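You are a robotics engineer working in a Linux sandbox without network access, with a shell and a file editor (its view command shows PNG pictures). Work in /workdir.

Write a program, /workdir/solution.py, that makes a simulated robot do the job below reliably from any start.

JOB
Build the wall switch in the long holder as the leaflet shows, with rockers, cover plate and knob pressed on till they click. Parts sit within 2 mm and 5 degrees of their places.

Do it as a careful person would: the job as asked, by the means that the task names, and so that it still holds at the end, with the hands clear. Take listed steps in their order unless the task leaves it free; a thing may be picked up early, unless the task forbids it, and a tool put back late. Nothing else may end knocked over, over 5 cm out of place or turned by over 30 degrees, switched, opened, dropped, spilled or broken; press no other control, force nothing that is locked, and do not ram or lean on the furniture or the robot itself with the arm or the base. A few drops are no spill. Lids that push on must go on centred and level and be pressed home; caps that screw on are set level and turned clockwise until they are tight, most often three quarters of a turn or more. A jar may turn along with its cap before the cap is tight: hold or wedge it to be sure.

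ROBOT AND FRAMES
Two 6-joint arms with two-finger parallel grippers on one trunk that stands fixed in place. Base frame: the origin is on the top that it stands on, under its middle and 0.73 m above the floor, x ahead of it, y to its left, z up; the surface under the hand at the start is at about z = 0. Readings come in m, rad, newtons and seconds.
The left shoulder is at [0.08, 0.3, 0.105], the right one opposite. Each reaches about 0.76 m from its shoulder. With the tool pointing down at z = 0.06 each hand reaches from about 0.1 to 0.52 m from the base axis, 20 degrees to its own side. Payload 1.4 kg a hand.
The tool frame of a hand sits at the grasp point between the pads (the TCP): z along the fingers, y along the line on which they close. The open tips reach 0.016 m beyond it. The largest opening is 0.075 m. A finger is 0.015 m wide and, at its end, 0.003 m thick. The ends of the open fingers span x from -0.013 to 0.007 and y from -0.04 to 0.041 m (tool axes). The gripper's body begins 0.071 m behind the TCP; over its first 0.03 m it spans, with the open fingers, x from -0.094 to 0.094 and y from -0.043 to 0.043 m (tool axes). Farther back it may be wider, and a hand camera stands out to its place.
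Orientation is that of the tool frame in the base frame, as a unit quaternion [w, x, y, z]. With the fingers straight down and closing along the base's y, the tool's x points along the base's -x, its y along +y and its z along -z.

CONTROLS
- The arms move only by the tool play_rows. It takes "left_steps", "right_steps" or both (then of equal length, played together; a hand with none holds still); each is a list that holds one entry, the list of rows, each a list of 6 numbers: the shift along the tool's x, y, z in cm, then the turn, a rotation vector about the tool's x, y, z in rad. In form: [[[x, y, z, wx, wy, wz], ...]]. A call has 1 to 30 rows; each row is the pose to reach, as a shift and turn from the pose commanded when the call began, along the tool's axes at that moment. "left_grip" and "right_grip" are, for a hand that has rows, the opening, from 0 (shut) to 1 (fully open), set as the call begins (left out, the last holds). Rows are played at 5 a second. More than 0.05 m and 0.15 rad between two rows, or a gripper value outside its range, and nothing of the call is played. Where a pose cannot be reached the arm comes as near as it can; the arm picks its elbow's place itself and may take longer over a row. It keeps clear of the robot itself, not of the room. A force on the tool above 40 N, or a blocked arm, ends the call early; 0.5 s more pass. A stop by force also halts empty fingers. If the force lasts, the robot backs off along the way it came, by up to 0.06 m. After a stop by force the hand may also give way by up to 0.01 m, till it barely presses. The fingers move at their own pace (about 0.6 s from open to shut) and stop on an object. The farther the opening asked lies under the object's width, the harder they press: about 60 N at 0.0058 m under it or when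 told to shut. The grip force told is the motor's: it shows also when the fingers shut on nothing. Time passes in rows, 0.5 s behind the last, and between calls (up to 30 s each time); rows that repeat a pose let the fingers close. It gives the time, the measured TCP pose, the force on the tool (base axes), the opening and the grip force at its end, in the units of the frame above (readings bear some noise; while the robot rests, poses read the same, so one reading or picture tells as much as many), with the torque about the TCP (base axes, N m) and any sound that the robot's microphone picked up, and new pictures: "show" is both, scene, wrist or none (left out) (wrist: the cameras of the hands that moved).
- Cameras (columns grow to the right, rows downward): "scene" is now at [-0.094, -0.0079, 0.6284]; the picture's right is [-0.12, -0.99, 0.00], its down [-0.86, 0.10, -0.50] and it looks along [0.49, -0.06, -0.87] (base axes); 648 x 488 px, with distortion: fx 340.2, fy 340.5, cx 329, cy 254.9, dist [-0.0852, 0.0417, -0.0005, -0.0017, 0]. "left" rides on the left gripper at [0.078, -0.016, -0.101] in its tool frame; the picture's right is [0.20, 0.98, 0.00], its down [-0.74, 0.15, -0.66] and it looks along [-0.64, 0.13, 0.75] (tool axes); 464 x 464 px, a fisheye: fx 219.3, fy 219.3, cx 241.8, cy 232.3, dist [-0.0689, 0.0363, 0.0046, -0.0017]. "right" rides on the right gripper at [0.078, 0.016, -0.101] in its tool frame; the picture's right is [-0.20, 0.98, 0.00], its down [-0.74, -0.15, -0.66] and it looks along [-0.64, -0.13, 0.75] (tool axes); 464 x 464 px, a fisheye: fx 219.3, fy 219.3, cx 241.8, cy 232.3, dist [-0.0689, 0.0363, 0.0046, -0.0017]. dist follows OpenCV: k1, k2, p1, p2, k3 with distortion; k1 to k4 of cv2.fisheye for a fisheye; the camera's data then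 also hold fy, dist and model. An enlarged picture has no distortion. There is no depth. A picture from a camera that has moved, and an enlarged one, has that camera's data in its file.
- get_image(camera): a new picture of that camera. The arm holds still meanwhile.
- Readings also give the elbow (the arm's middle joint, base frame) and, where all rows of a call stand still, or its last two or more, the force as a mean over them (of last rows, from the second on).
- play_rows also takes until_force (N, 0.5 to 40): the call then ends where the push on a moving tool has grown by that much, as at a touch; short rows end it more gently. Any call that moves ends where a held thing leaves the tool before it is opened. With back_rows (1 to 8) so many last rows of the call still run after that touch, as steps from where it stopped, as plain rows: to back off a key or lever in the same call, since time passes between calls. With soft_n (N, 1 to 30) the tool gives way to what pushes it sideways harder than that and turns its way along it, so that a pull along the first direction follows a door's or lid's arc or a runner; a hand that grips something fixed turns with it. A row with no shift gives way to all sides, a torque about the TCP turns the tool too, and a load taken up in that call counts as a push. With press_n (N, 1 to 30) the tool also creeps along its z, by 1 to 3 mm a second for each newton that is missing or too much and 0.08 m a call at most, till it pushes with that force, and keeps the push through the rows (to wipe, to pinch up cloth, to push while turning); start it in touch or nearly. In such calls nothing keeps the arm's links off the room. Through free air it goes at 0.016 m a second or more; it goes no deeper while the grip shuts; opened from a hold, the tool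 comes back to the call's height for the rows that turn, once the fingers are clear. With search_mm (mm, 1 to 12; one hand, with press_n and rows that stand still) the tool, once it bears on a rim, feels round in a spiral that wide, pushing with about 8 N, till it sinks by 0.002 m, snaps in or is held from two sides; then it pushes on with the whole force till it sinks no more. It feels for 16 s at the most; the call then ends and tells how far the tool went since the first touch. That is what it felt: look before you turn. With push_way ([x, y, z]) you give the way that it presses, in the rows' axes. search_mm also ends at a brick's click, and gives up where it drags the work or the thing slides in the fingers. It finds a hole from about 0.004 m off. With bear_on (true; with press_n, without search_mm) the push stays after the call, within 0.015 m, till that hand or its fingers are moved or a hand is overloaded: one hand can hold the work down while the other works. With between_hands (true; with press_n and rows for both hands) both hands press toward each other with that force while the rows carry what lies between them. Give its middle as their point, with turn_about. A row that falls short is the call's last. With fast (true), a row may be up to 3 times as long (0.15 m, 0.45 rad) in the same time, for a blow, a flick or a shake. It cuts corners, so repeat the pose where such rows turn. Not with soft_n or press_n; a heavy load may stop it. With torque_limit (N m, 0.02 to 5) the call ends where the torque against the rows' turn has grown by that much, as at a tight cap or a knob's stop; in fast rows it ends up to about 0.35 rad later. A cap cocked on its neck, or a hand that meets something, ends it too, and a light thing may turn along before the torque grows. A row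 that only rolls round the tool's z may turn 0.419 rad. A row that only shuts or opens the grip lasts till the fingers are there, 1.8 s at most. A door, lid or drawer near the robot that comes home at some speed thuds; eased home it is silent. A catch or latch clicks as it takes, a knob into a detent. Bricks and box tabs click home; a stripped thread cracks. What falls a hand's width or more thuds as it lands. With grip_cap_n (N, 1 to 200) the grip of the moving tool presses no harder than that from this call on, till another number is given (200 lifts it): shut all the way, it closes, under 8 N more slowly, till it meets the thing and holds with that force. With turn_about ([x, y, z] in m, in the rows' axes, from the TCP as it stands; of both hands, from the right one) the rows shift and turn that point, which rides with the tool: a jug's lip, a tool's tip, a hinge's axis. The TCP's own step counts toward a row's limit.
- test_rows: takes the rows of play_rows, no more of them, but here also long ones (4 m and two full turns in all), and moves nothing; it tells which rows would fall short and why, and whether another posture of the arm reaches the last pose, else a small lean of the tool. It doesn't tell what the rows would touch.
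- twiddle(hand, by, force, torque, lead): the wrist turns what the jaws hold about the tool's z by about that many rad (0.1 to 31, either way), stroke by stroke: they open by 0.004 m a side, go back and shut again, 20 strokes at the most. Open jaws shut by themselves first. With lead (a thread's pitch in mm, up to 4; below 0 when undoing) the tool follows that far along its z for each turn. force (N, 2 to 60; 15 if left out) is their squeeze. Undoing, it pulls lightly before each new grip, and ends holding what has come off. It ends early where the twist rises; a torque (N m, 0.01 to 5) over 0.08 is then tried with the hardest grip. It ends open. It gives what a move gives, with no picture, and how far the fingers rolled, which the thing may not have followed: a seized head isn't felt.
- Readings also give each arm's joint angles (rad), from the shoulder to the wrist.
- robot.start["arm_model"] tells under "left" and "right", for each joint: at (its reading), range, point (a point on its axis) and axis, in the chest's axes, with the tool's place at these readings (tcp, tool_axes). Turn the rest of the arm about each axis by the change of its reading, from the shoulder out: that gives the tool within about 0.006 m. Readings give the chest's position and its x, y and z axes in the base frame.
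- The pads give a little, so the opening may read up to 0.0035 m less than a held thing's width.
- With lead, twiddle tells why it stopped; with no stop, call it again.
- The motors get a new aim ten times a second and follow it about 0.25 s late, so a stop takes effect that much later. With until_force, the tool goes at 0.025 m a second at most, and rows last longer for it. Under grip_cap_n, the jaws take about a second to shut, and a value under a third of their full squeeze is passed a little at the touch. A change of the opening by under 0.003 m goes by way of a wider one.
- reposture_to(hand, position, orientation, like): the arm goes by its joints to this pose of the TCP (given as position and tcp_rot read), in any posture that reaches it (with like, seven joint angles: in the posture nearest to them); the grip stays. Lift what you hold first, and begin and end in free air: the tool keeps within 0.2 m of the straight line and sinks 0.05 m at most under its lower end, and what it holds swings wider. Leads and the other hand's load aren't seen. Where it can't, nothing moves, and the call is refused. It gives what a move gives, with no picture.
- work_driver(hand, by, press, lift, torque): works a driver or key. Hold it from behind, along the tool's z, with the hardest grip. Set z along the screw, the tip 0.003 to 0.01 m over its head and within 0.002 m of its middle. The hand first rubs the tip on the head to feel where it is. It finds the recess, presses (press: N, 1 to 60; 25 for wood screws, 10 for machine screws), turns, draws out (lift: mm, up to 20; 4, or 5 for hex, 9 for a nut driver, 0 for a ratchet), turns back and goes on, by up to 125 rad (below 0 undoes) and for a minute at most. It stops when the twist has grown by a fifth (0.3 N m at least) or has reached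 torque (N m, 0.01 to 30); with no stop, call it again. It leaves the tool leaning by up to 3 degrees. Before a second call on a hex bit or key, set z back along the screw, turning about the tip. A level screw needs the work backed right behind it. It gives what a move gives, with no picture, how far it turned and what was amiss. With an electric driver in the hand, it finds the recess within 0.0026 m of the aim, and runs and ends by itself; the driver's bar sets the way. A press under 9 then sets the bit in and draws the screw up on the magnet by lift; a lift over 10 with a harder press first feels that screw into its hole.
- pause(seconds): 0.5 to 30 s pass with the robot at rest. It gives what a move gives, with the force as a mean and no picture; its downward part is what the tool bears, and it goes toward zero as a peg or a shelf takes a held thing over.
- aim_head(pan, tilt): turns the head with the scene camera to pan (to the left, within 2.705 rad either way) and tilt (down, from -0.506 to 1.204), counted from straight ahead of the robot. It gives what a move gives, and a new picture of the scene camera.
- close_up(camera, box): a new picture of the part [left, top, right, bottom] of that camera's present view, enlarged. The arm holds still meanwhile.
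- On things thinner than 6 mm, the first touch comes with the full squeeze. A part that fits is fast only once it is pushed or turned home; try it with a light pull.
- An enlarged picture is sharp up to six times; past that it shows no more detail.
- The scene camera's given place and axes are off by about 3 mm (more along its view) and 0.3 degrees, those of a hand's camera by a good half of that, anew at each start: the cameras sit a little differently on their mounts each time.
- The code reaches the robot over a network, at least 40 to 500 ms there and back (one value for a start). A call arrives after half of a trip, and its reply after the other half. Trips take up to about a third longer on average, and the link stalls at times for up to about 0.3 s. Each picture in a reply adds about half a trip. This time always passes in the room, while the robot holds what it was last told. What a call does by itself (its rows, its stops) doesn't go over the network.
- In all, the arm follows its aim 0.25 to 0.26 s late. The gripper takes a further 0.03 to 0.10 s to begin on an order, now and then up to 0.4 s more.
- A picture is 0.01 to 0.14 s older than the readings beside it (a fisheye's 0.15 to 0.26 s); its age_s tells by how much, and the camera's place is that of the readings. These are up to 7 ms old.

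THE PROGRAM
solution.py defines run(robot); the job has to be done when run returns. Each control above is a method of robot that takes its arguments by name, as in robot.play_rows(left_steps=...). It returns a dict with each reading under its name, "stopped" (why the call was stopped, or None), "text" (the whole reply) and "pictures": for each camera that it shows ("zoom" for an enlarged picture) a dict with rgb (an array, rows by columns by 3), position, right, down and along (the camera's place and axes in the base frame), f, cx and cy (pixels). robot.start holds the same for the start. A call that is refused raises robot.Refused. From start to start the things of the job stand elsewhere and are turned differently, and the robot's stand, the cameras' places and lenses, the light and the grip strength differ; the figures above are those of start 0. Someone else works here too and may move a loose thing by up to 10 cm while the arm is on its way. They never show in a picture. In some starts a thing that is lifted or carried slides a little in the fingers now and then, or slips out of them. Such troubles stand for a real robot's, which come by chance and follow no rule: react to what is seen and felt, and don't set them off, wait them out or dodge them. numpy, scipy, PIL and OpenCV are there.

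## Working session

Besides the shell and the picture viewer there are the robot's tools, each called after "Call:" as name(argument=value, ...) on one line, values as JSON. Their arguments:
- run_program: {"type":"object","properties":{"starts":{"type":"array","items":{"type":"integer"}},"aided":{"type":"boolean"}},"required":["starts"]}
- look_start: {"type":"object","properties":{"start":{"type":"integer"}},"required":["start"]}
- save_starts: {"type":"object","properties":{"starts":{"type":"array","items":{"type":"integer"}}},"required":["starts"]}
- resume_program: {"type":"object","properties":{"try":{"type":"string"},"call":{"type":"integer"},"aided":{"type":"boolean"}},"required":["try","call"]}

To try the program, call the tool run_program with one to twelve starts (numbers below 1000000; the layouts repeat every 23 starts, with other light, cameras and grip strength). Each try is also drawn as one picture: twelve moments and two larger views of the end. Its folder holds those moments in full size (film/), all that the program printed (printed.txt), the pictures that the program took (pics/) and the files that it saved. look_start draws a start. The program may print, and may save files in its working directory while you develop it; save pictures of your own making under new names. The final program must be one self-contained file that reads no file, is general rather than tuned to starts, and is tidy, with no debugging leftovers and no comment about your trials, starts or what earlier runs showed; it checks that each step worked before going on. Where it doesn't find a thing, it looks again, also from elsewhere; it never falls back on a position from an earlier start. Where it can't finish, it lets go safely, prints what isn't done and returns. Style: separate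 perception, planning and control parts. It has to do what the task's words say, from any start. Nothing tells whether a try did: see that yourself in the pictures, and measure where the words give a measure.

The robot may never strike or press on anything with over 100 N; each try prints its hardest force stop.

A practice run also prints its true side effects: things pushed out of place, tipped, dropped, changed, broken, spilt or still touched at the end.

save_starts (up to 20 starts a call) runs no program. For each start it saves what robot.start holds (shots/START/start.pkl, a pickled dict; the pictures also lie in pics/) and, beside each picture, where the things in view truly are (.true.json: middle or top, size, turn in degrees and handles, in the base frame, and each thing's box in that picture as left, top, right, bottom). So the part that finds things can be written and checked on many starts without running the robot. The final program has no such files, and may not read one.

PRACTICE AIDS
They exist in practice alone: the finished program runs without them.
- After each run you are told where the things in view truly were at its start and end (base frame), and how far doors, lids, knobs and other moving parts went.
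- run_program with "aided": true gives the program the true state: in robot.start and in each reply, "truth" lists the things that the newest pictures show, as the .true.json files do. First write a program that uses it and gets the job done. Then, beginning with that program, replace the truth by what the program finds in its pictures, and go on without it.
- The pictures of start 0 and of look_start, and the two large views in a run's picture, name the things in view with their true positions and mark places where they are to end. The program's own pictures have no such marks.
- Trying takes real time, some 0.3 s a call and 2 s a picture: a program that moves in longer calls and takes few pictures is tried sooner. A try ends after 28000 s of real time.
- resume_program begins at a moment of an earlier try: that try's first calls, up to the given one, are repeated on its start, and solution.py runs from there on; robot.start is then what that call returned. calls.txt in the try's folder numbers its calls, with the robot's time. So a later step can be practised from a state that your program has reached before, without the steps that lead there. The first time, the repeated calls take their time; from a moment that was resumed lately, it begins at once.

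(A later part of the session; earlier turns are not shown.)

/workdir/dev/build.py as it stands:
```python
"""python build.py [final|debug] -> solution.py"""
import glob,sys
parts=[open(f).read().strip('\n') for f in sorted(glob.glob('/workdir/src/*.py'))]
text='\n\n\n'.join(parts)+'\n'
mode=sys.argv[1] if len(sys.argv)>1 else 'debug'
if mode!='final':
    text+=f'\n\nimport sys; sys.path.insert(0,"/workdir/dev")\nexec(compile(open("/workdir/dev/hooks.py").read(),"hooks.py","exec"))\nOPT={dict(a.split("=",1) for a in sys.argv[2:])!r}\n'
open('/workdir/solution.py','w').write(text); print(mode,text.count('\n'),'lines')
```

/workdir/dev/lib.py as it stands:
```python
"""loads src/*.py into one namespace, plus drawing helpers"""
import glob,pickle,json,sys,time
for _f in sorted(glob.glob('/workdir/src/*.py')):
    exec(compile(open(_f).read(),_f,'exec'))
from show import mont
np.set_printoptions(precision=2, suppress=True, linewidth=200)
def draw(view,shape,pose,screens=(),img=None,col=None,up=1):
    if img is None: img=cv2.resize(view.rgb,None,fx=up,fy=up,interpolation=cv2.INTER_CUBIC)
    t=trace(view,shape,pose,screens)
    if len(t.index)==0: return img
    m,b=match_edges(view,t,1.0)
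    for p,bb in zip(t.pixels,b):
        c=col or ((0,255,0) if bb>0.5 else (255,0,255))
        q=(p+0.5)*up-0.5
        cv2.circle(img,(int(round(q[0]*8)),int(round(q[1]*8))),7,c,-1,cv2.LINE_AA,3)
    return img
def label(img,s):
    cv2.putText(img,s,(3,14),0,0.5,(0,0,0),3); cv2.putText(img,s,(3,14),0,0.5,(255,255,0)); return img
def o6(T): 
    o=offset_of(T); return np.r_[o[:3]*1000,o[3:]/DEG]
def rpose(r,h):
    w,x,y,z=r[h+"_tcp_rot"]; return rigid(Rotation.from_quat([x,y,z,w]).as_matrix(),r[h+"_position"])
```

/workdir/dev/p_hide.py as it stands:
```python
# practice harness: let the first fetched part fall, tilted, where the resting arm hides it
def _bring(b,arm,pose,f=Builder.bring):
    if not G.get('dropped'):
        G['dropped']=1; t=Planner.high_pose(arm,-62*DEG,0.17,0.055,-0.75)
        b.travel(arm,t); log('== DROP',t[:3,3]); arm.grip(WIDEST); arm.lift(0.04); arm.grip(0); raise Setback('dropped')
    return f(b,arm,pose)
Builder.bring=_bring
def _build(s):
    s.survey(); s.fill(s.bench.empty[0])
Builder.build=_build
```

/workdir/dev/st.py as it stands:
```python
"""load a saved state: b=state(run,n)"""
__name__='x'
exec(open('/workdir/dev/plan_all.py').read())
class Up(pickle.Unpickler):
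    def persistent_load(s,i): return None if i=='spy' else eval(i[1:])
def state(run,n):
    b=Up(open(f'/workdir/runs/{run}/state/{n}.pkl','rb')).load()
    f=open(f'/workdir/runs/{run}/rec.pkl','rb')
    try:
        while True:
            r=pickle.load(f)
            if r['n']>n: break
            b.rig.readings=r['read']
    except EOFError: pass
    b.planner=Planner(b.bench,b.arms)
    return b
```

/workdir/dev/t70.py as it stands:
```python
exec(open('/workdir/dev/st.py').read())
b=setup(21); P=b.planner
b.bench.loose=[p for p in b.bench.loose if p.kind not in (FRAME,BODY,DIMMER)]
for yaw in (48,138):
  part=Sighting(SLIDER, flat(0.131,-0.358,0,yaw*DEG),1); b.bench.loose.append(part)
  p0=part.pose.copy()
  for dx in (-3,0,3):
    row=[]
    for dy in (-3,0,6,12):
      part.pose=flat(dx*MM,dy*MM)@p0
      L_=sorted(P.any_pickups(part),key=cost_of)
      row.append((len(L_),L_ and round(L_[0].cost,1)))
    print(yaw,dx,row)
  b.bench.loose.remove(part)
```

```bash
cd /workdir && grep -v "   find" runs/043_start171/log.txt | cut -c1-250 | head -30
```

```text
119 178.8 rest left [0.25 0.37 0.15]
119 178.8 rest right [ 0.09 -0.5   0.15]
119 178.8 == 5 dimmer module
119 178.8 LEG right module 72,-439 0.90 turn 3 lean -12 cant 13 open 56 cost 9.8 RELAY [220.   0.   0.] 4.2s
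122 193.6   locate [0.85] miss [-2.8 -1.  71.2 -0.  -0.4 -0.4] moved [0.8 0.  0.3] jump [-0.9  0.1  2.2 -0.1  0.1  0.1]
124 196.5   locate [0.96] miss [ 0.8  0.7 37.  -0.3  0.4  0.5] moved [-1.  -0.3 -0. ] jump [-0.9 -0.5  0.3 -0.  -0.6 -0.3]
126 198.9   locate [0.96] miss [-0.6 -0.9 -0.8 -0.2 -0.1  0.1] moved [0.3 0.1 0.1] jump [-0.7  0.1  0.7 -0.3 -0.1 -0.1]
128 202.0   got 40.0 hold [  0.5  -2.4   1.5 -12.9  -0.1   0. ] err [-2.4 -0.8  2.5 -0.2 -0.2 -1.8]
129 204.0    #  right hand out of reach, approached as far as the arm can: row 7 (row 7: the arm would meet the robot's body; short by 0.009 m and 0.14 rad)
130 205.4 !! SETBACK in set_down : the right arm was stopped: it has no room there []
131 206.6   park  [ 200. -180.    0.    0.   -0.   90.] lean -12
133 214.3   bring [0.71, 0.71, 0.71] hold [  0.8  -2.2   0.2 -10.2  -0.8   3.3]
138 222.6   set down []
138 222.6 LEG right module 201,-178 1.00 turn 180 lean -0 cant 0 open 56 cost 0.0 0.1s
141 234.5   locate [0.96] miss [ 1.7  1.8 75.9  0.1  0.6  1.8] moved [-2.2 -1.  -1.8] jump [-0.8  0.5 -0.4 -0.1 -0.  -0.4]
143 237.5   locate [0.93] miss [-0.  -0.  38.6 -0.2  0.1  0.1] moved [-0.5 -0.3 -0. ] jump [ 0.4 -0.1  0.   0.1  0.2 -0. ]
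145 239.9   locate [0.92] miss [ 0.7 -1.3 -0.  -0.2  0.2 -0.3] moved [-0.6  0.1  0.1] jump [ 0.4 -0.4  0.3  0.2  0.2  0. ]
147 242.9   got 38.9 hold [-1.3  0.   0.3 -0.  -0.2  0. ] err [-1.8  0.4  0.6  0.1  0.3 -1.8]
149 245.3   bring [0.96] hold [-0.9  0.3  0.8  0.  -0.5 -0.1]
151 247.8   watch insert [0.99, 0.94] miss [ 0.9  2.4 32.3  0.5 -0.4  0.1] hold [-0.8  0.2  0.8  0.  -0.7 -0.1] jump [-0.5  0.6 -1.2  0.2  0.   0. ] Fz 0.1
153 250.7   watch line_up [0.98, 0.96] miss [ 0.3 -0.5 11.1  0.   0.3  0.2] hold [-0.8  0.2  0.8 -0.  -0.7 -0. ] jump [-0.2  0.1  0.3  0.  -0.1  0. ] Fz 0.4
155 254.3   watch push_home [0.97, 0.95] miss [-0.   0.1  0.5  0.3  0.7  0.2] hold [-0.7  0.2  0.8 -0.  -0.8 -0. ] jump [ 0.1 -0.3 -0.1  0.1 -0.2 -0. ] Fz 5.8
155 254.3   PUSH dimmer module True
158 257.5   CONFIRM dimmer module [0.96, 0.96] [-0.   0.1  0.6  0.3  0.7  0.3] 
160 266.4 END real 83 cpu 10
```

```bash
cd /workdir && sed -i 's/high_pose(arm,-62\*DEG,0.17,0.055,-0.75)/high_pose(arm,-66*DEG,0.215,0.06,0.6)/' dev/p_hide.py && python dev/build.py debug state=/workdir/runs/042_start171/state/119.pkl patch=/workdir/dev/p_hide.py
```

```text
debug 2557 lines
```

Call:
resume_program(try="042_start171", call=119)

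```text
start 171: the program ran to its end; ended at 468 s after 97 calls; force stops 0; side effects: none; picture: runs/044_start171/film.png
truly, at the start (base frame, m): switch frame middle [0.179, 0.03, 0.006], turned -127.0 degrees; switch body middle [0.199, -0.174, 0.01], turned -171.0 degrees; contact slider middle [0.231, -0.228, 0.006], turned -10.0 degrees; switch body middle [0.197, -0.078, 0.01], turned 89.0 degrees; contact slider middle [0.105, -0.163, 0.006], turned 115.0 degrees; switch body middle [0.413, -0.198, 0.01], turned 136.0 degrees; contact slider middle [0.356, 0.011, 0.006], turned 144.0 degrees; dimmer module middle [0.072, -0.441, 0.015], turned 113.0 degrees; red rocker middle [0.314, -0.403, 0.006], turned 42.0 degrees; white rocker middle [0.277, -0.28, 0.006], turned 123.0 degrees; white rocker middle [0.55, -0.419, 0.006], turned -170.0 degrees; cover plate middle [0.231, 0.187, 0.004], turned 7.0 degrees; dimmer knob middle [0.408, -0.388, 0.008], turned -114.0 degrees; contact deck middle [0.37, -0.57, 0.008], turned -85.0 degrees; contact deck middle [0.465, -0.57, 0.008], turned -96.0 degrees; wall switch leaflet middle [0.61, -0.07, 0.133], turned -88.0 degrees
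truly, at the end (base frame, m): switch frame middle [0.315, -0.105, 0.017], turned -90.0 degrees; switch body middle [0.316, -0.093, 0.024], turned -90.0 degrees; contact slider middle [0.231, -0.228, 0.006], turned -10.0 degrees; switch body middle [0.316, -0.117, 0.024], turned 90.0 degrees; contact slider middle [0.105, -0.163, 0.006], turned 115.0 degrees; switch body middle [0.315, -0.067, 0.024], turned -90.0 degrees; contact slider middle [0.356, 0.011, 0.006], turned 144.0 degrees; dimmer module middle [0.316, -0.142, 0.029], turned 90.0 degrees; red rocker middle [0.314, -0.403, 0.006], turned 42.0 degrees; white rocker middle [0.277, -0.28, 0.006], turned 123.0 degrees; white rocker middle [0.55, -0.419, 0.006], turned -170.0 degrees; cover plate middle [0.231, 0.187, 0.004], turned 7.0 degrees; dimmer knob middle [0.408, -0.388, 0.008], turned -114.0 degrees; contact deck middle [0.275, -0.57, 0.008], turned -93.0 degrees; rear plate middle [0.275, -0.69, 0.041], turned -86.0 degrees; contact deck middle [0.37, -0.57, 0.008], turned -85.0 degrees
dimmer module: dropped
Not fitted: contact slider, contact slider, contact slider, red rocker, white rocker, white rocker, cover plate, dimmer knob
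```

```bash
cd /workdir && grep -v "   find\|locate\|watch" runs/044_start171/log.txt | cut -c1-200 | head -40
```

```text
119 178.8 rest left [0.25 0.37 0.15]
119 178.8 rest right [ 0.09 -0.5   0.15]
119 178.8 == 5 dimmer module
119 178.8 LEG right module 72,-439 0.90 turn 3 lean -12 cant 13 open 56 cost 9.8 RELAY [220.   0.   0.] 4.1s
128 201.7   got 40.1 hold [  1.2  -2.4   1.6 -12.9  -0.1   0. ] err [-2.5 -0.7  2.4 -0.2 -0.2 -1.8]
129 204.3 == DROP [ 0.15 -0.5   0.06]
132 208.1 !! SETBACK in set_down : dropped []
157 296.6    tumbled hand module/side 117,-469,105 0.95 merit 150 9s rival 114
157 296.6    tumbled hand module/side 117,-469,105 0.95 merit 150 9s rival 114
157 296.6 HUNTED ['module/side 117,-469,105 0.95'] truth []
157 296.6 LEG right module/side 117,-469,105 0.95 turn 90 lean -0 cant 0 open 45 cost 4.3 RELAY [220.   0. 150.] 1.0s
159 319.9    tumbled hand module/side 115,-471,104 0.92 merit 115 9s rival 71
159 319.9    tumbled hand module/side 115,-471,105 0.91 merit 114 8s rival 69
166 345.1   got 27.9 hold [ 0.  -0.9  0.1 -0.  -0.  -0. ] err [-2.4 -0.2  2.1 -0.3 -0.4 -1.7]
168 351.1   bring [0.37, 0.38, 0.37] hold [ 0.  -0.9  0.1 -0.  -0.  -0. ]
173 359.5   set down []
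173 359.5 LEG right module/side 222,0,150 1.00 turn 180 lean -35 cant 0 open 56 cost 0.8 0.0s
176 366.9    tumbled hand module/side 229,-2,150 0.98 merit 117 9s rival 87
176 366.9    tumbled hand module/side 229,-2,150 0.98 merit 117 8s rival 86
187 398.1   got 38.8 hold [ 0.5  0.   0.2  0.  -0.2 -0. ] err [-7.3  0.3 -0.3  0.1  0.  -1.8]
187 398.1   park  [ 200. -181.    2.   -8.    8.   90.] lean 45
189 405.4   bring [0.91] hold [-8.7  0.1 11.3  0.1 90.  -0.2]
194 413.8   set down []
194 413.8 LEG right module 199,-177 1.00 turn 180 lean -0 cant 0 open 56 cost 0.0 0.1s
196 418.1    tumbled hand module 200,-174 0.96 merit 155 9s rival 63
196 418.1    tumbled hand module 200,-174 0.96 merit 155 8s rival 62
203 443.8   got 38.7 hold [ 0.7  0.  -0.2  0.   0.  -0. ] err [-0.5  0.8  0.7  0.1  0.4 -1.7]
205 446.2   bring [0.96] hold [ 1.   0.3 -0.   0.3 -0.4 -0.2]
211 455.2   PUSH dimmer module True
214 458.8   CONFIRM dimmer module [0.97, 0.96] [0.  0.1 0.5 0.1 0.9 0.4] 
216 467.7 END real 410 cpu 158
```

```bash
cd /workdir && export OMP_NUM_THREADS=1 OPENBLAS_NUM_THREADS=1 && (timeout 560 python dev/plan_all.py $(seq 0 11) > /tmp/a.txt & timeout 560 python dev/plan_all.py $(seq 12 22) > /tmp/b.txt; wait); cat /tmp/a.txt /tmp/b.txt | wc -l; grep -o "NONE[^|]*\| c\(9\|[1-9][0-9]\)\.[0-9]" /tmp/a.txt /tmp/b.txt; timeout 200 python dev/t70.py | sed 's/np.float64//g'; python dev/build.py debug
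```

```text
23
/tmp/a.txt: c11.5
/tmp/b.txt: c9.3
/tmp/b.txt:NONE contact slider 
48 -3 [(3, (10.7)), (3, (10.7)), (3, (10.6)), (3, (9.1))]
48 0 [(4, (10.1)), (4, (9.9)), (3, (8.9)), (4, (8.5))]
48 3 [(4, (8.9)), (4, (8.7)), (4, (8.4)), (5, (8.0))]
138 -3 [(5, (7.4)), (5, (7.8)), (5, (9.9)), (3, (11.6))]
138 0 [(5, (6.8)), (5, (7.3)), (5, (8.7)), (5, (9.4))]
138 3 [(5, (6.3)), (5, (6.7)), (5, (7.5)), (5, (8.8))]
debug 2557 lines
```

Call:
run_program(starts=[177,178,179,180,181,182,183,184,185,186,187,188])

```text
start 177: the program ran to its end; ended at 887 s after 406 calls; force stops 0; side effects: none; picture: runs/045_start177/film.png
truly, at the start (base frame, m): switch frame middle [0.198, 0.376, 0.006], turned 89.0 degrees; switch body middle [0.142, 0.22, 0.01], turned -111.0 degrees; contact slider middle [0.281, 0.062, 0.006], turned -43.0 degrees; switch body middle [0.38, -0.181, 0.01], turned 150.0 degrees; contact slider middle [0.33, 0.056, 0.006], turned -93.0 degrees; switch body middle [0.098, -0.034, 0.01], turned 53.0 degrees; contact slider middle [0.279, 0.349, 0.006], turned -14.0 degrees; dimmer module middle [0.219, -0.122, 0.015], turned -88.0 degrees; red rocker middle [0.098, 0.094, 0.006], turned 141.0 degrees; white rocker middle [0.27, -0.186, 0.006], turned 82.0 degrees; white rocker middle [0.18, 0.153, 0.006], turned -108.0 degrees; cover plate middle [0.294, 0.525, 0.004], turned -95.0 degrees; dimmer knob middle [0.425, 0.052, 0.008], turned -112.0 degrees; contact deck middle [0.37, -0.27, 0.008], turned -85.0 degrees; contact deck middle [0.465, -0.27, 0.008], turned -96.0 degrees; front plate middle [0.37, -0.39, 0.009], turned -95.0 degrees
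truly, at the end (base frame, m): switch frame middle [0.315, 0.195, 0.017], turned 90.0 degrees; switch body middle [0.314, 0.182, 0.024], turned 90.0 degrees; contact slider middle [0.314, 0.207, 0.034], turned -180.0 degrees; contact slider middle [0.314, 0.182, 0.034], turned 1.0 degrees; contact slider middle [0.314, 0.233, 0.034], turned 0.0 degrees; dimmer module middle [0.314, 0.157, 0.029], turned -90.0 degrees; red rocker middle [0.314, 0.232, 0.039], turned -90.0 degrees; white rocker middle [0.314, 0.182, 0.039], turned 90.0 degrees; white rocker middle [0.314, 0.207, 0.039], turned 90.0 degrees; cover plate middle [0.315, 0.195, 0.027], turned -90.0 degrees; dimmer knob middle [0.314, 0.157, 0.042], turned -86.0 degrees; rear plate middle [0.275, -0.39, 0.041], turned -86.0 degrees; contact deck middle [0.275, -0.27, 0.008], turned -93.0 degrees; front plate middle [0.37, -0.39, 0.009], turned -95.0 degrees; contact deck middle [0.37, -0.27, 0.008], turned -85.0 degrees; flat spindle middle [0.455, -0.68, 0.048], turned -90.0 degrees
switch body: the switch body is not where it was seen
The wall switch is built.

start 178: the program ran to its end; ended at 614 s after 332 calls; force stops 0; side effects: none; picture: runs/045_start178/film.png
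truly, at the start (base frame, m): switch frame middle [0.301, 0.341, 0.006], turned 83.0 degrees; switch body middle [0.173, -0.08, 0.01], turned 131.0 degrees; contact slider middle [0.373, 0.006, 0.006], turned -42.0 degrees; switch body middle [0.302, -0.154, 0.01], turned -27.0 degrees; contact slider middle [0.409, -0.207, 0.006], turned -82.0 degrees; switch body middle [0.432, -0.152, 0.01], turned 62.0 degrees; contact slider middle [0.419, 0.053, 0.006], turned -90.0 degrees; dimmer module middle [0.403, 0.116, 0.015], turned -178.0 degrees; red rocker middle [0.232, -0.037, 0.006], turned -170.0 degrees; white rocker middle [0.194, -0.138, 0.006], turned -5.0 degrees; white rocker middle [0.431, -0.039, 0.006], turned -60.0 degrees; cover plate middle [0.196, 0.198, 0.004], turned 67.0 degrees; dimmer knob middle [0.356, -0.119, 0.008], turned 139.0 degrees; contact deck middle [0.37, -0.32, 0.008], turned -85.0 degrees; contact deck middle [0.465, -0.32, 0.008], turned -96.0 degrees; contact deck middle [0.275, -0.32, 0.008], turned -93.0 degrees
truly, at the end (base frame, m): switch frame middle [0.315, 0.145, 0.017], turned 90.0 degrees; contact slider middle [0.315, 0.182, 0.034], turned 180.0 degrees; switch body middle [0.315, 0.132, 0.024], turned 90.0 degrees; contact slider middle [0.315, 0.158, 0.034], turned 180.0 degrees; dimmer module middle [0.315, 0.108, 0.029], turned 90.0 degrees; red rocker middle [0.315, 0.183, 0.039], turned 90.0 degrees; white rocker middle [0.315, 0.158, 0.039], turned 90.0 degrees; white rocker middle [0.315, 0.132, 0.039], turned -90.0 degrees; cover plate middle [0.315, 0.145, 0.027], turned 90.0 degrees; dimmer knob middle [0.315, 0.108, 0.042], turned -71.0 degrees; rear plate middle [0.275, -0.44, 0.041], turned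 -86.0 degrees; contact deck middle [0.275, -0.32, 0.008], turned -93.0 degrees; front plate middle [0.37, -0.44, 0.009], turned -95.0 degrees; contact deck middle [0.37, -0.32, 0.008], turned -85.0 degrees; marking plate middle [0.465, -0.44, 0.004], turned -83.0 degrees; contact deck middle [0.465, -0.32, 0.008], turned -96.0 degrees
The wall switch is built.

start 179: the program ran to its end; ended at 754 s after 419 calls; force stops 0; side effects: none; picture: runs/045_start179/film.png
truly, at the start (base frame, m): switch frame middle [0.223, 0.241, 0.006], turned 102.0 degrees; switch body middle [0.322, -0.193, 0.01], turned 160.0 degrees; contact slider middle [0.399, -0.204, 0.006], turned 52.0 degrees; switch body middle [0.184, 0.117, 0.01], turned 117.0 degrees; contact slider middle [0.367, -0.36, 0.006], turned 146.0 degrees; switch body middle [0.207, -0.315, 0.01], turned 35.0 degrees; contact slider middle [0.113, -0.036, 0.006], turned 52.0 degrees; dimmer module middle [0.473, -0.384, 0.015], turned -99.0 degrees; red rocker middle [0.404, -0.092, 0.006], turned -29.0 degrees; white rocker middle [0.227, -0.237, 0.006], turned -52.0 degrees; white rocker middle [0.363, -0.287, 0.006], turned 69.0 degrees; cover plate middle [0.371, 0.304, 0.004], turned -172.0 degrees; dimmer knob middle [0.239, 0.089, 0.008], turned 114.0 degrees; contact deck middle [0.37, -0.47, 0.008], turned -85.0 degrees; contact deck middle [0.465, -0.47, 0.008], turned -96.0 degrees; contact deck middle [0.275, -0.47, 0.008], turned -93.0 degrees
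truly, at the end (base frame, m): switch frame middle [0.315, -0.005, 0.017], turned 90.0 degrees; switch body middle [0.316, -0.018, 0.024], turned 90.0 degrees; dimmer module middle [0.316, -0.043, 0.029], turned -90.0 degrees; red rocker middle [0.315, 0.032, 0.039], turned 90.0 degrees; white rocker middle [0.315, 0.007, 0.039], turned 90.0 degrees; white rocker middle [0.316, -0.018, 0.039], turned 90.0 degrees; cover plate middle [0.315, -0.005, 0.027], turned 90.0 degrees; dimmer knob middle [0.316, -0.043, 0.042], turned -125.0 degrees; contact deck middle [0.275, -0.47, 0.008], turned -93.0 degrees; rear plate middle [0.275, -0.59, 0.041], turned -86.0 degrees; contact deck middle [0.37, -0.47, 0.008], turned -85.0 degrees; front plate middle [0.37, -0.59, 0.009], turned -95.0 degrees; contact deck middle [0.465, -0.47, 0.008], turned -96.0 degrees; marking plate middle [0.465, -0.59, 0.004], turned -83.0 degrees
switch body: the switch body is not where it was seen
The wall switch is built.

start 180: the program ran to its end; ended at 790 s after 390 calls; force stops 0; side effects: none; picture: runs/045_start180/film.png
truly, at the start (base frame, m): switch frame middle [0.2, 0.485, 0.006], turned -31.0 degrees; switch body middle [0.45, 0.246, 0.01], turned -140.0 degrees; contact slider middle [0.104, -0.013, 0.006], turned 21.0 degrees; switch body middle [0.567, -0.103, 0.01], turned -123.0 degrees; contact slider middle [0.224, 0.139, 0.006], turned -84.0 degrees; switch body middle [0.45, 0.128, 0.01], turned -24.0 degrees; contact slider middle [0.327, -0.177, 0.006], turned -146.0 degrees; dimmer module middle [0.111, 0.039, 0.015], turned -124.0 degrees; red rocker middle [0.206, 0.291, 0.006], turned -100.0 degrees; white rocker middle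 [0.33, 0.02, 0.006], turned 72.0 degrees; white rocker middle [0.399, 0.232, 0.006], turned 8.0 degrees; cover plate middle [0.355, 0.505, 0.004], turned -133.0 degrees; dimmer knob middle [0.226, -0.087, 0.008], turned 173.0 degrees; contact deck middle [0.37, -0.27, 0.008], turned -85.0 degrees; contact deck middle [0.465, -0.27, 0.008], turned -96.0 degrees; front plate middle [0.37, -0.39, 0.009], turned -95.0 degrees
truly, at the end (base frame, m): switch frame middle [0.315, 0.195, 0.017], turned 90.0 degrees; switch body middle [0.314, 0.232, 0.024], turned -90.0 degrees; switch body middle [0.314, 0.182, 0.024], turned 90.0 degrees; switch body middle [0.314, 0.207, 0.024], turned -90.0 degrees; dimmer module middle [0.314, 0.157, 0.029], turned -90.0 degrees; red rocker middle [0.314, 0.232, 0.039], turned 90.0 degrees; white rocker middle [0.314, 0.182, 0.039], turned 90.0 degrees; white rocker middle [0.314, 0.207, 0.039], turned 90.0 degrees; cover plate middle [0.315, 0.195, 0.027], turned -90.0 degrees; dimmer knob middle [0.314, 0.157, 0.042], turned -96.0 degrees; rear plate middle [0.275, -0.39, 0.041], turned -86.0 degrees; contact deck middle [0.275, -0.27, 0.008], turned -93.0 degrees; front plate middle [0.37, -0.39, 0.009], turned -95.0 degrees; contact deck middle [0.37, -0.27, 0.008], turned -85.0 degrees; marking plate middle [0.465, -0.39, 0.004], turned -83.0 degrees; flat spindle middle [0.455, -0.68, 0.048], turned -90.0 degrees
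switch body: the switch body is not where it was seen
The wall switch is built.

start 181: the program ran to its end; ended at 673 s after 347 calls; force stops 0; side effects: none; picture: runs/045_start181/film.png
truly, at the start (base frame, m): switch frame middle [0.161, 0.079, 0.006], turned -7.0 degrees; switch body middle [0.2, -0.166, 0.01], turned -163.0 degrees; contact slider middle [0.406, 0.175, 0.006], turned -173.0 degrees; switch body middle [0.35, -0.054, 0.01], turned 27.0 degrees; contact slider middle [0.426, 0.027, 0.006], turned 73.0 degrees; switch body middle [0.432, -0.202, 0.01], turned 49.0 degrees; contact slider middle [0.353, -0.219, 0.006], turned -158.0 degrees; dimmer module middle [0.253, -0.058, 0.015], turned 11.0 degrees; red rocker middle [0.149, -0.211, 0.006], turned 16.0 degrees; white rocker middle [0.118, -0.009, 0.006], turned 65.0 degrees; white rocker middle [0.42, 0.127, 0.006], turned -57.0 degrees; cover plate middle [0.353, 0.303, 0.004], turned 147.0 degrees; dimmer knob middle [0.178, -0.005, 0.008], turned 100.0 degrees; contact deck middle [0.37, -0.37, 0.008], turned -85.0 degrees; contact deck middle [0.465, -0.37, 0.008], turned -96.0 degrees; contact deck middle [0.275, -0.37, 0.008], turned -93.0 degrees
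truly, at the end (base frame, m): switch frame middle [0.315, 0.095, 0.017], turned -90.0 degrees; switch body middle [0.316, 0.108, 0.024], turned -90.0 degrees; contact slider middle [0.316, 0.132, 0.034], turned 180.0 degrees; contact slider middle [0.316, 0.107, 0.034], turned 0.0 degrees; dimmer module middle [0.316, 0.058, 0.029], turned 90.0 degrees; red rocker middle [0.316, 0.133, 0.039], turned -90.0 degrees; white rocker middle [0.316, 0.083, 0.039], turned 90.0 degrees; white rocker middle [0.316, 0.108, 0.039], turned -91.0 degrees; cover plate middle [0.315, 0.095, 0.027], turned 90.0 degrees; dimmer knob middle [0.316, 0.058, 0.042], turned -165.0 degrees; rear plate middle [0.275, -0.49, 0.041], turned -86.0 degrees; contact deck middle [0.275, -0.37, 0.008], turned -93.0 degrees; front plate middle [0.37, -0.49, 0.009], turned -95.0 degrees; contact deck middle [0.37, -0.37, 0.008], turned -85.0 degrees; marking plate middle [0.465, -0.49, 0.004], turned -83.0 degrees; contact deck middle [0.465, -0.37, 0.008], turned -96.0 degrees
The wall switch is built.

start 182: the program ran to its end; ended at 717 s after 386 calls; force stops 0; side effects: none; picture: runs/045_start182/film.png
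truly, at the start (base frame, m): switch frame middle [0.093, 0.093, 0.006], turned -179.0 degrees; switch body middle [0.452, -0.449, 0.01], turned 79.0 degrees; contact slider middle [0.155, -0.044, 0.006], turned -99.0 degrees; switch body middle [0.175, -0.441, 0.01], turned -145.0 degrees; switch body middle [0.214, -0.014, 0.01], turned -145.0 degrees; contact slider middle [0.409, -0.327, 0.006], turned -72.0 degrees; dimmer module middle [0.299, -0.371, 0.015], turned 8.0 degrees; red rocker middle [0.317, -0.252, 0.006], turned 85.0 degrees; white rocker middle [0.243, -0.209, 0.006], turned -158.0 degrees; white rocker middle [0.16, -0.217, 0.006], turned -138.0 degrees; cover plate middle [0.374, 0.183, 0.004], turned -135.0 degrees; dimmer knob middle [0.205, -0.135, 0.008], turned -27.0 degrees; wall switch leaflet middle [0.568, -0.122, 0.133], turned -85.0 degrees; contact deck middle [0.37, -0.57, 0.008], turned -85.0 degrees; contact deck middle [0.465, -0.57, 0.008], turned -96.0 degrees; contact deck middle [0.275, -0.57, 0.008], turned -93.0 degrees
truly, at the end (base frame, m): switch frame middle [0.315, -0.105, 0.017], turned -90.0 degrees; switch body middle [0.316, -0.118, 0.024], turned -90.0 degrees; dimmer module middle [0.315, -0.143, 0.029], turned 90.0 degrees; red rocker middle [0.316, -0.068, 0.039], turned -90.0 degrees; white rocker middle [0.316, -0.093, 0.039], turned -91.0 degrees; white rocker middle [0.316, -0.118, 0.039], turned -90.0 degrees; cover plate middle [0.315, -0.105, 0.027], turned 90.0 degrees; dimmer knob middle [0.315, -0.143, 0.042], turned 124.0 degrees; contact deck middle [0.275, -0.57, 0.008], turned -93.0 degrees; rear plate middle [0.275, -0.69, 0.041], turned -86.0 degrees; contact deck middle [0.37,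 -0.57, 0.008], turned -85.0 degrees; front plate middle [0.37, -0.69, 0.009], turned -95.0 degrees; contact deck middle [0.465, -0.57, 0.008], turned -96.0 degrees; marking plate middle [0.465, -0.69, 0.004], turned -83.0 degrees
The wall switch is built.

start 183: the program ran to its end; ended at 1445 s after 338 calls; force stops 0; side effects: none; picture: runs/045_start183/film.png
truly, at the start (base frame, m): switch frame middle [0.232, 0.34, 0.006], turned -25.0 degrees; switch body middle [0.205, 0.082, 0.01], turned 16.0 degrees; contact slider middle [0.203, 0.011, 0.006], turned 76.0 degrees; switch body middle [0.107, 0.055, 0.01], turned -71.0 degrees; contact slider middle [0.315, 0.008, 0.006], turned -155.0 degrees; switch body middle [0.527, -0.075, 0.01], turned -104.0 degrees; contact slider middle [0.347, -0.086, 0.006], turned 33.0 degrees; dimmer module middle [0.171, 0.142, 0.015], turned -159.0 degrees; red rocker middle [0.292, -0.201, 0.006], turned -105.0 degrees; white rocker middle [0.283, -0.092, 0.006], turned -108.0 degrees; white rocker middle [0.445, 0.017, 0.006], turned 170.0 degrees; cover plate middle [0.385, 0.419, 0.004], turned -52.0 degrees; dimmer knob middle [0.1, -0.117, 0.008], turned -3.0 degrees; contact deck middle [0.37, -0.32, 0.008], turned -85.0 degrees; contact deck middle [0.465, -0.32, 0.008], turned -96.0 degrees; contact deck middle [0.275, -0.32, 0.008], turned -93.0 degrees
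truly, at the end (base frame, m): switch frame middle [0.315, 0.145, 0.017], turned -90.0 degrees; switch body middle [0.315, 0.183, 0.024], turned -90.0 degrees; contact slider middle [0.203, 0.011, 0.006], turned 76.0 degrees; switch body middle [0.315, 0.158, 0.024], turned -91.0 degrees; contact slider middle [0.315, 0.008, 0.006], turned -155.0 degrees; switch body middle [0.219, -0.005, 0.014], turned 150.0 degrees; contact slider middle [0.347, -0.086, 0.006], turned 33.0 degrees; dimmer module middle [0.171, 0.142, 0.015], turned -159.0 degrees; red rocker middle [0.292, -0.201, 0.006], turned -105.0 degrees; white rocker middle [0.283, -0.092, 0.006], turned -108.0 degrees; white rocker middle [0.445, 0.017, 0.006], turned 170.0 degrees; cover plate middle [0.385, 0.419, 0.004], turned -52.0 degrees; dimmer knob middle [0.1, -0.117, 0.008], turned -3.0 degrees; rear plate middle [0.275, -0.44, 0.041], turned -86.0 degrees; contact deck middle [0.275, -0.32, 0.008], turned -93.0 degrees; front plate middle [0.37, -0.44, 0.009], turned -95.0 degrees
switch body: the right arm was stopped: stopped in row 1 (right hand): the held thing left the tool; the commanded pose is now the measured one
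switch body: the switch body lies otherwise than it seemed
switch body: the switch body is not where it was seen
switch body: the switch body lies otherwise than it seemed
switch body: the switch body is not where it was seen
switch body: the switch body lies otherwise than it seemed
switch body: the switch body is not where it was seen
switch body: the switch body lies otherwise than it seemed
switch body: the switch body is not where it was seen
switch body: the switch body lies otherwise than it seemed
switch body: the switch body is not where it was seen
switch body: the switch body lies otherwise than it seemed
switch body: the switch body lies otherwise than it seemed
switch body: the switch body is not where it was seen
switch body: the switch body lies otherwise than it seemed
switch body: the switch body is not where it was seen
switch body: the switch body lies otherwise than it seemed
switch body: the switch body is not where it was seen
switch body: the switch body lies otherwise than it seemed
switch body: the switch body is not where it was seen
Stopped: the switch body could not be fitted.
Not fitted: switch body, dimmer module, contact slider, contact slider, contact slider, red rocker, white rocker, white rocker, cover plate, dimmer knob

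start 184: the program ran to its end; ended at 801 s after 411 calls; force stops 0; side effects: none; picture: runs/045_start184/film.png
truly, at the start (base frame, m): switch frame middle [0.132, 0.119, 0.006], turned -91.0 degrees; switch body middle [0.206, -0.08, 0.01], turned -129.0 degrees; contact slider middle [0.205, -0.167, 0.006], turned 99.0 degrees; switch body middle [0.237, 0.099, 0.01], turned 144.0 degrees; contact slider middle [0.431, -0.345, 0.006], turned 171.0 degrees; switch body middle [0.148, -0.259, 0.01], turned -5.0 degrees; contact slider middle [0.422, -0.102, 0.006], turned -59.0 degrees; dimmer module middle [0.408, 0.064, 0.015], turned 163.0 degrees; red rocker middle [0.323, -0.252, 0.006], turned 119.0 degrees; white rocker middle [0.399, -0.242, 0.006], turned 116.0 degrees; white rocker middle [0.211, -0.345, 0.006], turned 20.0 degrees; cover plate middle [0.363, 0.182, 0.004], turned 81.0 degrees; dimmer knob middle [0.332, -0.178, 0.008], turned 77.0 degrees; contact deck middle [0.37, -0.47, 0.008], turned -85.0 degrees; contact deck middle [0.465, -0.47, 0.008], turned -96.0 degrees; contact deck middle [0.275, -0.47, 0.008], turned -93.0 degrees
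truly, at the end (base frame, m): switch frame middle [0.315, -0.005, 0.017], turned -90.0 degrees; switch body middle [0.315, 0.032, 0.024], turned 90.0 degrees; switch body middle [0.316, -0.018, 0.024], turned 90.0 degrees; contact slider middle [0.315, 0.033, 0.034], turned 0.0 degrees; dimmer module middle [0.316, -0.043, 0.029], turned 90.0 degrees; red rocker middle [0.315, 0.032, 0.039], turned -90.0 degrees; white rocker middle [0.316, 0.007, 0.039], turned -90.0 degrees; white rocker middle [0.316, -0.018, 0.039], turned 90.0 degrees; cover plate middle [0.315, -0.005, 0.027], turned 90.0 degrees; dimmer knob middle [0.316, -0.043, 0.042], turned -102.0 degrees; contact deck middle [0.275, -0.47, 0.008], turned -93.0 degrees; rear plate middle [0.275, -0.59, 0.041], turned -86.0 degrees; contact deck middle [0.37, -0.47, 0.008], turned -85.0 degrees; front plate middle [0.37, -0.59, 0.009], turned -95.0 degrees; contact deck middle [0.465, -0.47, 0.008], turned -96.0 degrees; marking plate middle [0.465, -0.59, 0.004], turned -83.0 degrees
contact slider: the contact slider sits askew
red rocker: the red rocker is not where it was seen
The wall switch is built.

start 185: the program ran to its end; ended at 718 s after 371 calls; force stops 0; side effects: none; picture: runs/045_start185/film.png
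truly, at the start (base frame, m): switch frame middle [0.176, 0.229, 0.006], turned -11.0 degrees; switch body middle [0.4, -0.168, 0.01], turned 124.0 degrees; contact slider middle [0.198, 0.014, 0.006], turned -135.0 degrees; switch body middle [0.333, -0.034, 0.01], turned -63.0 degrees; contact slider middle [0.31, -0.256, 0.006], turned 89.0 degrees; switch body middle [0.142, 0.057, 0.01], turned 52.0 degrees; contact slider middle [0.293, -0.102, 0.006], turned 117.0 degrees; dimmer module middle [0.483, -0.24, 0.015], turned -107.0 degrees; red rocker middle [0.222, 0.072, 0.006], turned 20.0 degrees; white rocker middle [0.198, -0.199, 0.006], turned -140.0 degrees; white rocker middle [0.45, 0.008, 0.006], turned -178.0 degrees; cover plate middle [0.348, 0.311, 0.004], turned -91.0 degrees; dimmer knob middle [0.235, -0.09, 0.008], turned 19.0 degrees; contact deck middle [0.37, -0.37, 0.008], turned -85.0 degrees; contact deck middle [0.465, -0.37, 0.008], turned -96.0 degrees; contact deck middle [0.275, -0.37, 0.008], turned -93.0 degrees
truly, at the end (base frame, m): switch frame middle [0.315, 0.095, 0.017], turned -90.0 degrees; switch body middle [0.315, 0.108, 0.024], turned -90.0 degrees; switch body middle [0.315, 0.133, 0.024], turned -90.0 degrees; dimmer module middle [0.315, 0.058, 0.029], turned -90.0 degrees; red rocker middle [0.315, 0.133, 0.039], turned 90.0 degrees; white rocker middle [0.315, 0.083, 0.039], turned 91.0 degrees; white rocker middle [0.315, 0.108, 0.039], turned 90.0 degrees; cover plate middle [0.315, 0.095, 0.027], turned -90.0 degrees; dimmer knob middle [0.315, 0.058, 0.042], turned 110.0 degrees; rear plate middle [0.275, -0.49, 0.041], turned -86.0 degrees; contact deck middle [0.275, -0.37, 0.008], turned -93.0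 degrees; front plate middle [0.37, -0.49, 0.009], turned -95.0 degrees; contact deck middle [0.37, -0.37, 0.008], turned -85.0 degrees; marking plate middle [0.465, -0.49, 0.004], turned -83.0 degrees; contact deck middle [0.465, -0.37, 0.008], turned -96.0 degrees
The wall switch is built.

start 186: the program ran to its end; ended at 835 s after 409 calls; force stops 0; side effects: none; picture: runs/045_start186/film.png
truly, at the start (base frame, m): switch frame middle [0.103, -0.114, 0.006], turned -41.0 degrees; switch body middle [0.323, -0.282, 0.01], turned 151.0 degrees; contact slider middle [0.4, -0.037, 0.006], turned 165.0 degrees; switch body middle [0.472, -0.478, 0.01], turned -82.0 degrees; contact slider middle [0.169, -0.28, 0.006], turned -164.0 degrees; switch body middle [0.295, -0.481, 0.01], turned 28.0 degrees; contact slider middle [0.487, -0.134, 0.006], turned 108.0 degrees; dimmer module middle [0.544, -0.181, 0.015], turned -81.0 degrees; red rocker middle [0.412, -0.117, 0.006], turned -35.0 degrees; white rocker middle [0.614, -0.282, 0.006], turned 84.0 degrees; white rocker middle [0.451, -0.276, 0.006], turned 38.0 degrees; cover plate middle [0.181, 0.049, 0.004], turned -75.0 degrees; dimmer knob middle [0.156, -0.224, 0.008], turned 21.0 degrees; wall switch leaflet middle [0.493, 0.077, 0.133], turned -48.0 degrees; contact deck middle [0.598, -0.491, 0.008], turned -48.0 degrees; contact deck middle [0.665, -0.424, 0.008], turned -40.0 degrees
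truly, at the end (base frame, m): switch frame middle [0.297, -0.135, 0.017], turned -45.0 degrees; switch body middle [0.271, -0.108, 0.024], turned -45.0 degrees; contact slider middle [0.288, -0.126, 0.034], turned -135.0 degrees; switch body middle [0.306, -0.144, 0.024], turned 135.0 degrees; contact slider middle [0.271, -0.108, 0.034], turned -135.0 degrees; dimmer module middle [0.324, -0.161, 0.029], turned 135.0 degrees; red rocker middle [0.271, -0.108, 0.039], turned 135.0 degrees; white rocker middle [0.306, -0.144, 0.039], turned 134.0 degrees; white rocker middle [0.289, -0.126, 0.039], turned 134.0 degrees; cover plate middle [0.297, -0.135, 0.027], turned -45.0 degrees; dimmer knob middle [0.324, -0.161, 0.042], turned 156.0 degrees; wall switch leaflet middle [0.493, 0.077, 0.133], turned -48.0 degrees
The wall switch is built.

start 187: the program ran to its end; ended at 690 s after 362 calls; force stops 0; side effects: none; picture: runs/045_start187/film.png
truly, at the start (base frame, m): switch frame middle [0.164, 0.203, 0.006], turned -4.0 degrees; switch body middle [0.216, -0.01, 0.01], turned 139.0 degrees; contact slider middle [0.289, -0.183, 0.006], turned 8.0 degrees; switch body middle [0.443, -0.326, 0.01], turned -152.0 degrees; contact slider middle [0.213, -0.158, 0.006], turned 158.0 degrees; switch body middle [0.16, -0.223, 0.01], turned 173.0 degrees; contact slider middle [0.348, -0.145, 0.006], turned 170.0 degrees; dimmer module middle [0.419, -0.106, 0.015], turned -8.0 degrees; red rocker middle [0.09, -0.096, 0.006], turned 174.0 degrees; white rocker middle [0.177, 0.104, 0.006], turned -116.0 degrees; white rocker middle [0.421, 0.048, 0.006], turned 179.0 degrees; cover plate middle [0.356, 0.194, 0.004], turned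 -132.0 degrees; dimmer knob middle [0.236, -0.201, 0.008], turned -78.0 degrees; contact deck middle [0.37, -0.47, 0.008], turned -85.0 degrees; contact deck middle [0.465, -0.47, 0.008], turned -96.0 degrees; contact deck middle [0.275, -0.47, 0.008], turned -93.0 degrees
truly, at the end (base frame, m): switch frame middle [0.315, -0.005, 0.017], turned -90.0 degrees; switch body middle [0.316, -0.018, 0.024], turned -90.0 degrees; dimmer module middle [0.316, -0.042, 0.029], turned 90.0 degrees; red rocker middle [0.316, 0.032, 0.039], turned -90.0 degrees; white rocker middle [0.316, 0.007, 0.039], turned -90.0 degrees; white rocker middle [0.316, -0.018, 0.039], turned 90.0 degrees; cover plate middle [0.315, -0.005, 0.027], turned -90.0 degrees; dimmer knob middle [0.316, -0.042, 0.042], turned 75.0 degrees; contact deck middle [0.275, -0.47, 0.008], turned -93.0 degrees; rear plate middle [0.275, -0.59, 0.041], turned -86.0 degrees; contact deck middle [0.37, -0.47, 0.008], turned -85.0 degrees; front plate middle [0.37, -0.59, 0.009], turned -95.0 degrees; contact deck middle [0.465, -0.47, 0.008], turned -96.0 degrees; marking plate middle [0.465, -0.59, 0.004], turned -83.0 degrees
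switch frame: the switch frame has shifted too far in the fingers
red rocker: the red rocker is not where it was seen
The wall switch is built.

start 188: the program ran to its end; ended at 814 s after 390 calls; force stops 0; side effects: none; picture: runs/045_start188/film.png
truly, at the start (base frame, m): switch frame middle [0.14, 0.178, 0.006], turned -17.0 degrees; switch body middle [0.262, 0.17, 0.01], turned 40.0 degrees; contact slider middle [0.348, -0.103, 0.006], turned -108.0 degrees; switch body middle [0.036, -0.17, 0.01], turned -76.0 degrees; contact slider middle [0.41, -0.041, 0.006], turned 165.0 degrees; switch body middle [0.266, -0.104, 0.01], turned -91.0 degrees; contact slider middle [0.408, -0.24, 0.006], turned 167.0 degrees; dimmer module middle [0.145, -0.017, 0.015], turned 71.0 degrees; red rocker middle [0.198, 0.055, 0.006], turned -60.0 degrees; white rocker middle [0.45, 0.056, 0.006], turned -79.0 degrees; white rocker middle [0.474, -0.321, 0.006], turned 132.0 degrees; cover plate middle [0.382, 0.27, 0.004], turned -28.0 degrees; dimmer knob middle [0.465, -0.266, 0.008], turned -157.0 degrees; contact deck middle [0.37, -0.42, 0.008], turned -85.0 degrees; contact deck middle [0.465, -0.42, 0.008], turned -96.0 degrees; contact deck middle [0.275, -0.42, 0.008], turned -93.0 degrees
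truly, at the end (base frame, m): switch frame middle [0.315, 0.045, 0.017], turned -90.0 degrees; switch body middle [0.315, 0.082, 0.024], turned 90.0 degrees; switch body middle [0.315, 0.032, 0.024], turned -90.0 degrees; contact slider middle [0.315, 0.032, 0.034], turned 180.0 degrees; dimmer module middle [0.316, 0.007, 0.029], turned 90.0 degrees; red rocker middle [0.315, 0.082, 0.039], turned -90.0 degrees; white rocker middle [0.315, 0.032, 0.039], turned -90.0 degrees; white rocker middle [0.315, 0.058, 0.039], turned -90.0 degrees; cover plate middle [0.315, 0.045, 0.027], turned -90.0 degrees; dimmer knob middle [0.316, 0.007, 0.042], turned 22.0 degrees; rear plate middle [0.275, -0.54, 0.041], turned -86.0 degrees; contact deck middle [0.275, -0.42, 0.008], turned -93.0 degrees; front plate middle [0.37, -0.54, 0.009], turned -95.0 degrees; contact deck middle [0.37, -0.42, 0.008], turned -85.0 degrees; marking plate middle [0.465, -0.54, 0.004], turned -83.0 degrees; contact deck middle [0.465, -0.42, 0.008], turned -96.0 degrees
switch frame: the switch frame has shifted too far in the fingers
The wall switch is built.
```

```bash
cd /workdir; ls; ls runs | tail -15; cat runs/045_start183/printed.txt | head -100
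```

```text
dev
pics
runs
shots
snap
solution.py
src
start0
042_start176
043_start171
044_start171
045_start177
045_start178
045_start179
045_start180
045_start181
045_start182
045_start183
045_start184
045_start185
045_start186
045_start187
045_start188
switch body: the right arm was stopped: stopped in row 1 (right hand): the held thing left the tool; the commanded pose is now the measured one
switch body: the switch body lies otherwise than it seemed
switch body: the switch body is not where it was seen
switch body: the switch body lies otherwise than it seemed
switch body: the switch body is not where it was seen
switch body: the switch body lies otherwise than it seemed
switch body: the switch body is not where it was seen
switch body: the switch body lies otherwise than it seemed
switch body: the switch body is not where it was seen
switch body: the switch body lies otherwise than it seemed
switch body: the switch body is not where it was seen
switch body: the switch body lies otherwise than it seemed
switch body: the switch body lies otherwise than it seemed
switch body: the switch body is not where it was seen
switch body: the switch body lies otherwise than it seemed
switch body: the switch body is not where it was seen
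switch body: the switch body lies otherwise than it seemed
switch body: the switch body is not where it was seen
switch body: the switch body lies otherwise than it seemed
switch body: the switch body is not where it was seen
Stopped: the switch body could not be fitted.
Not fitted: switch body, dimmer module, contact slider, contact slider, contact slider, red rocker, white rocker, white rocker, cover plate, dimmer knob
```

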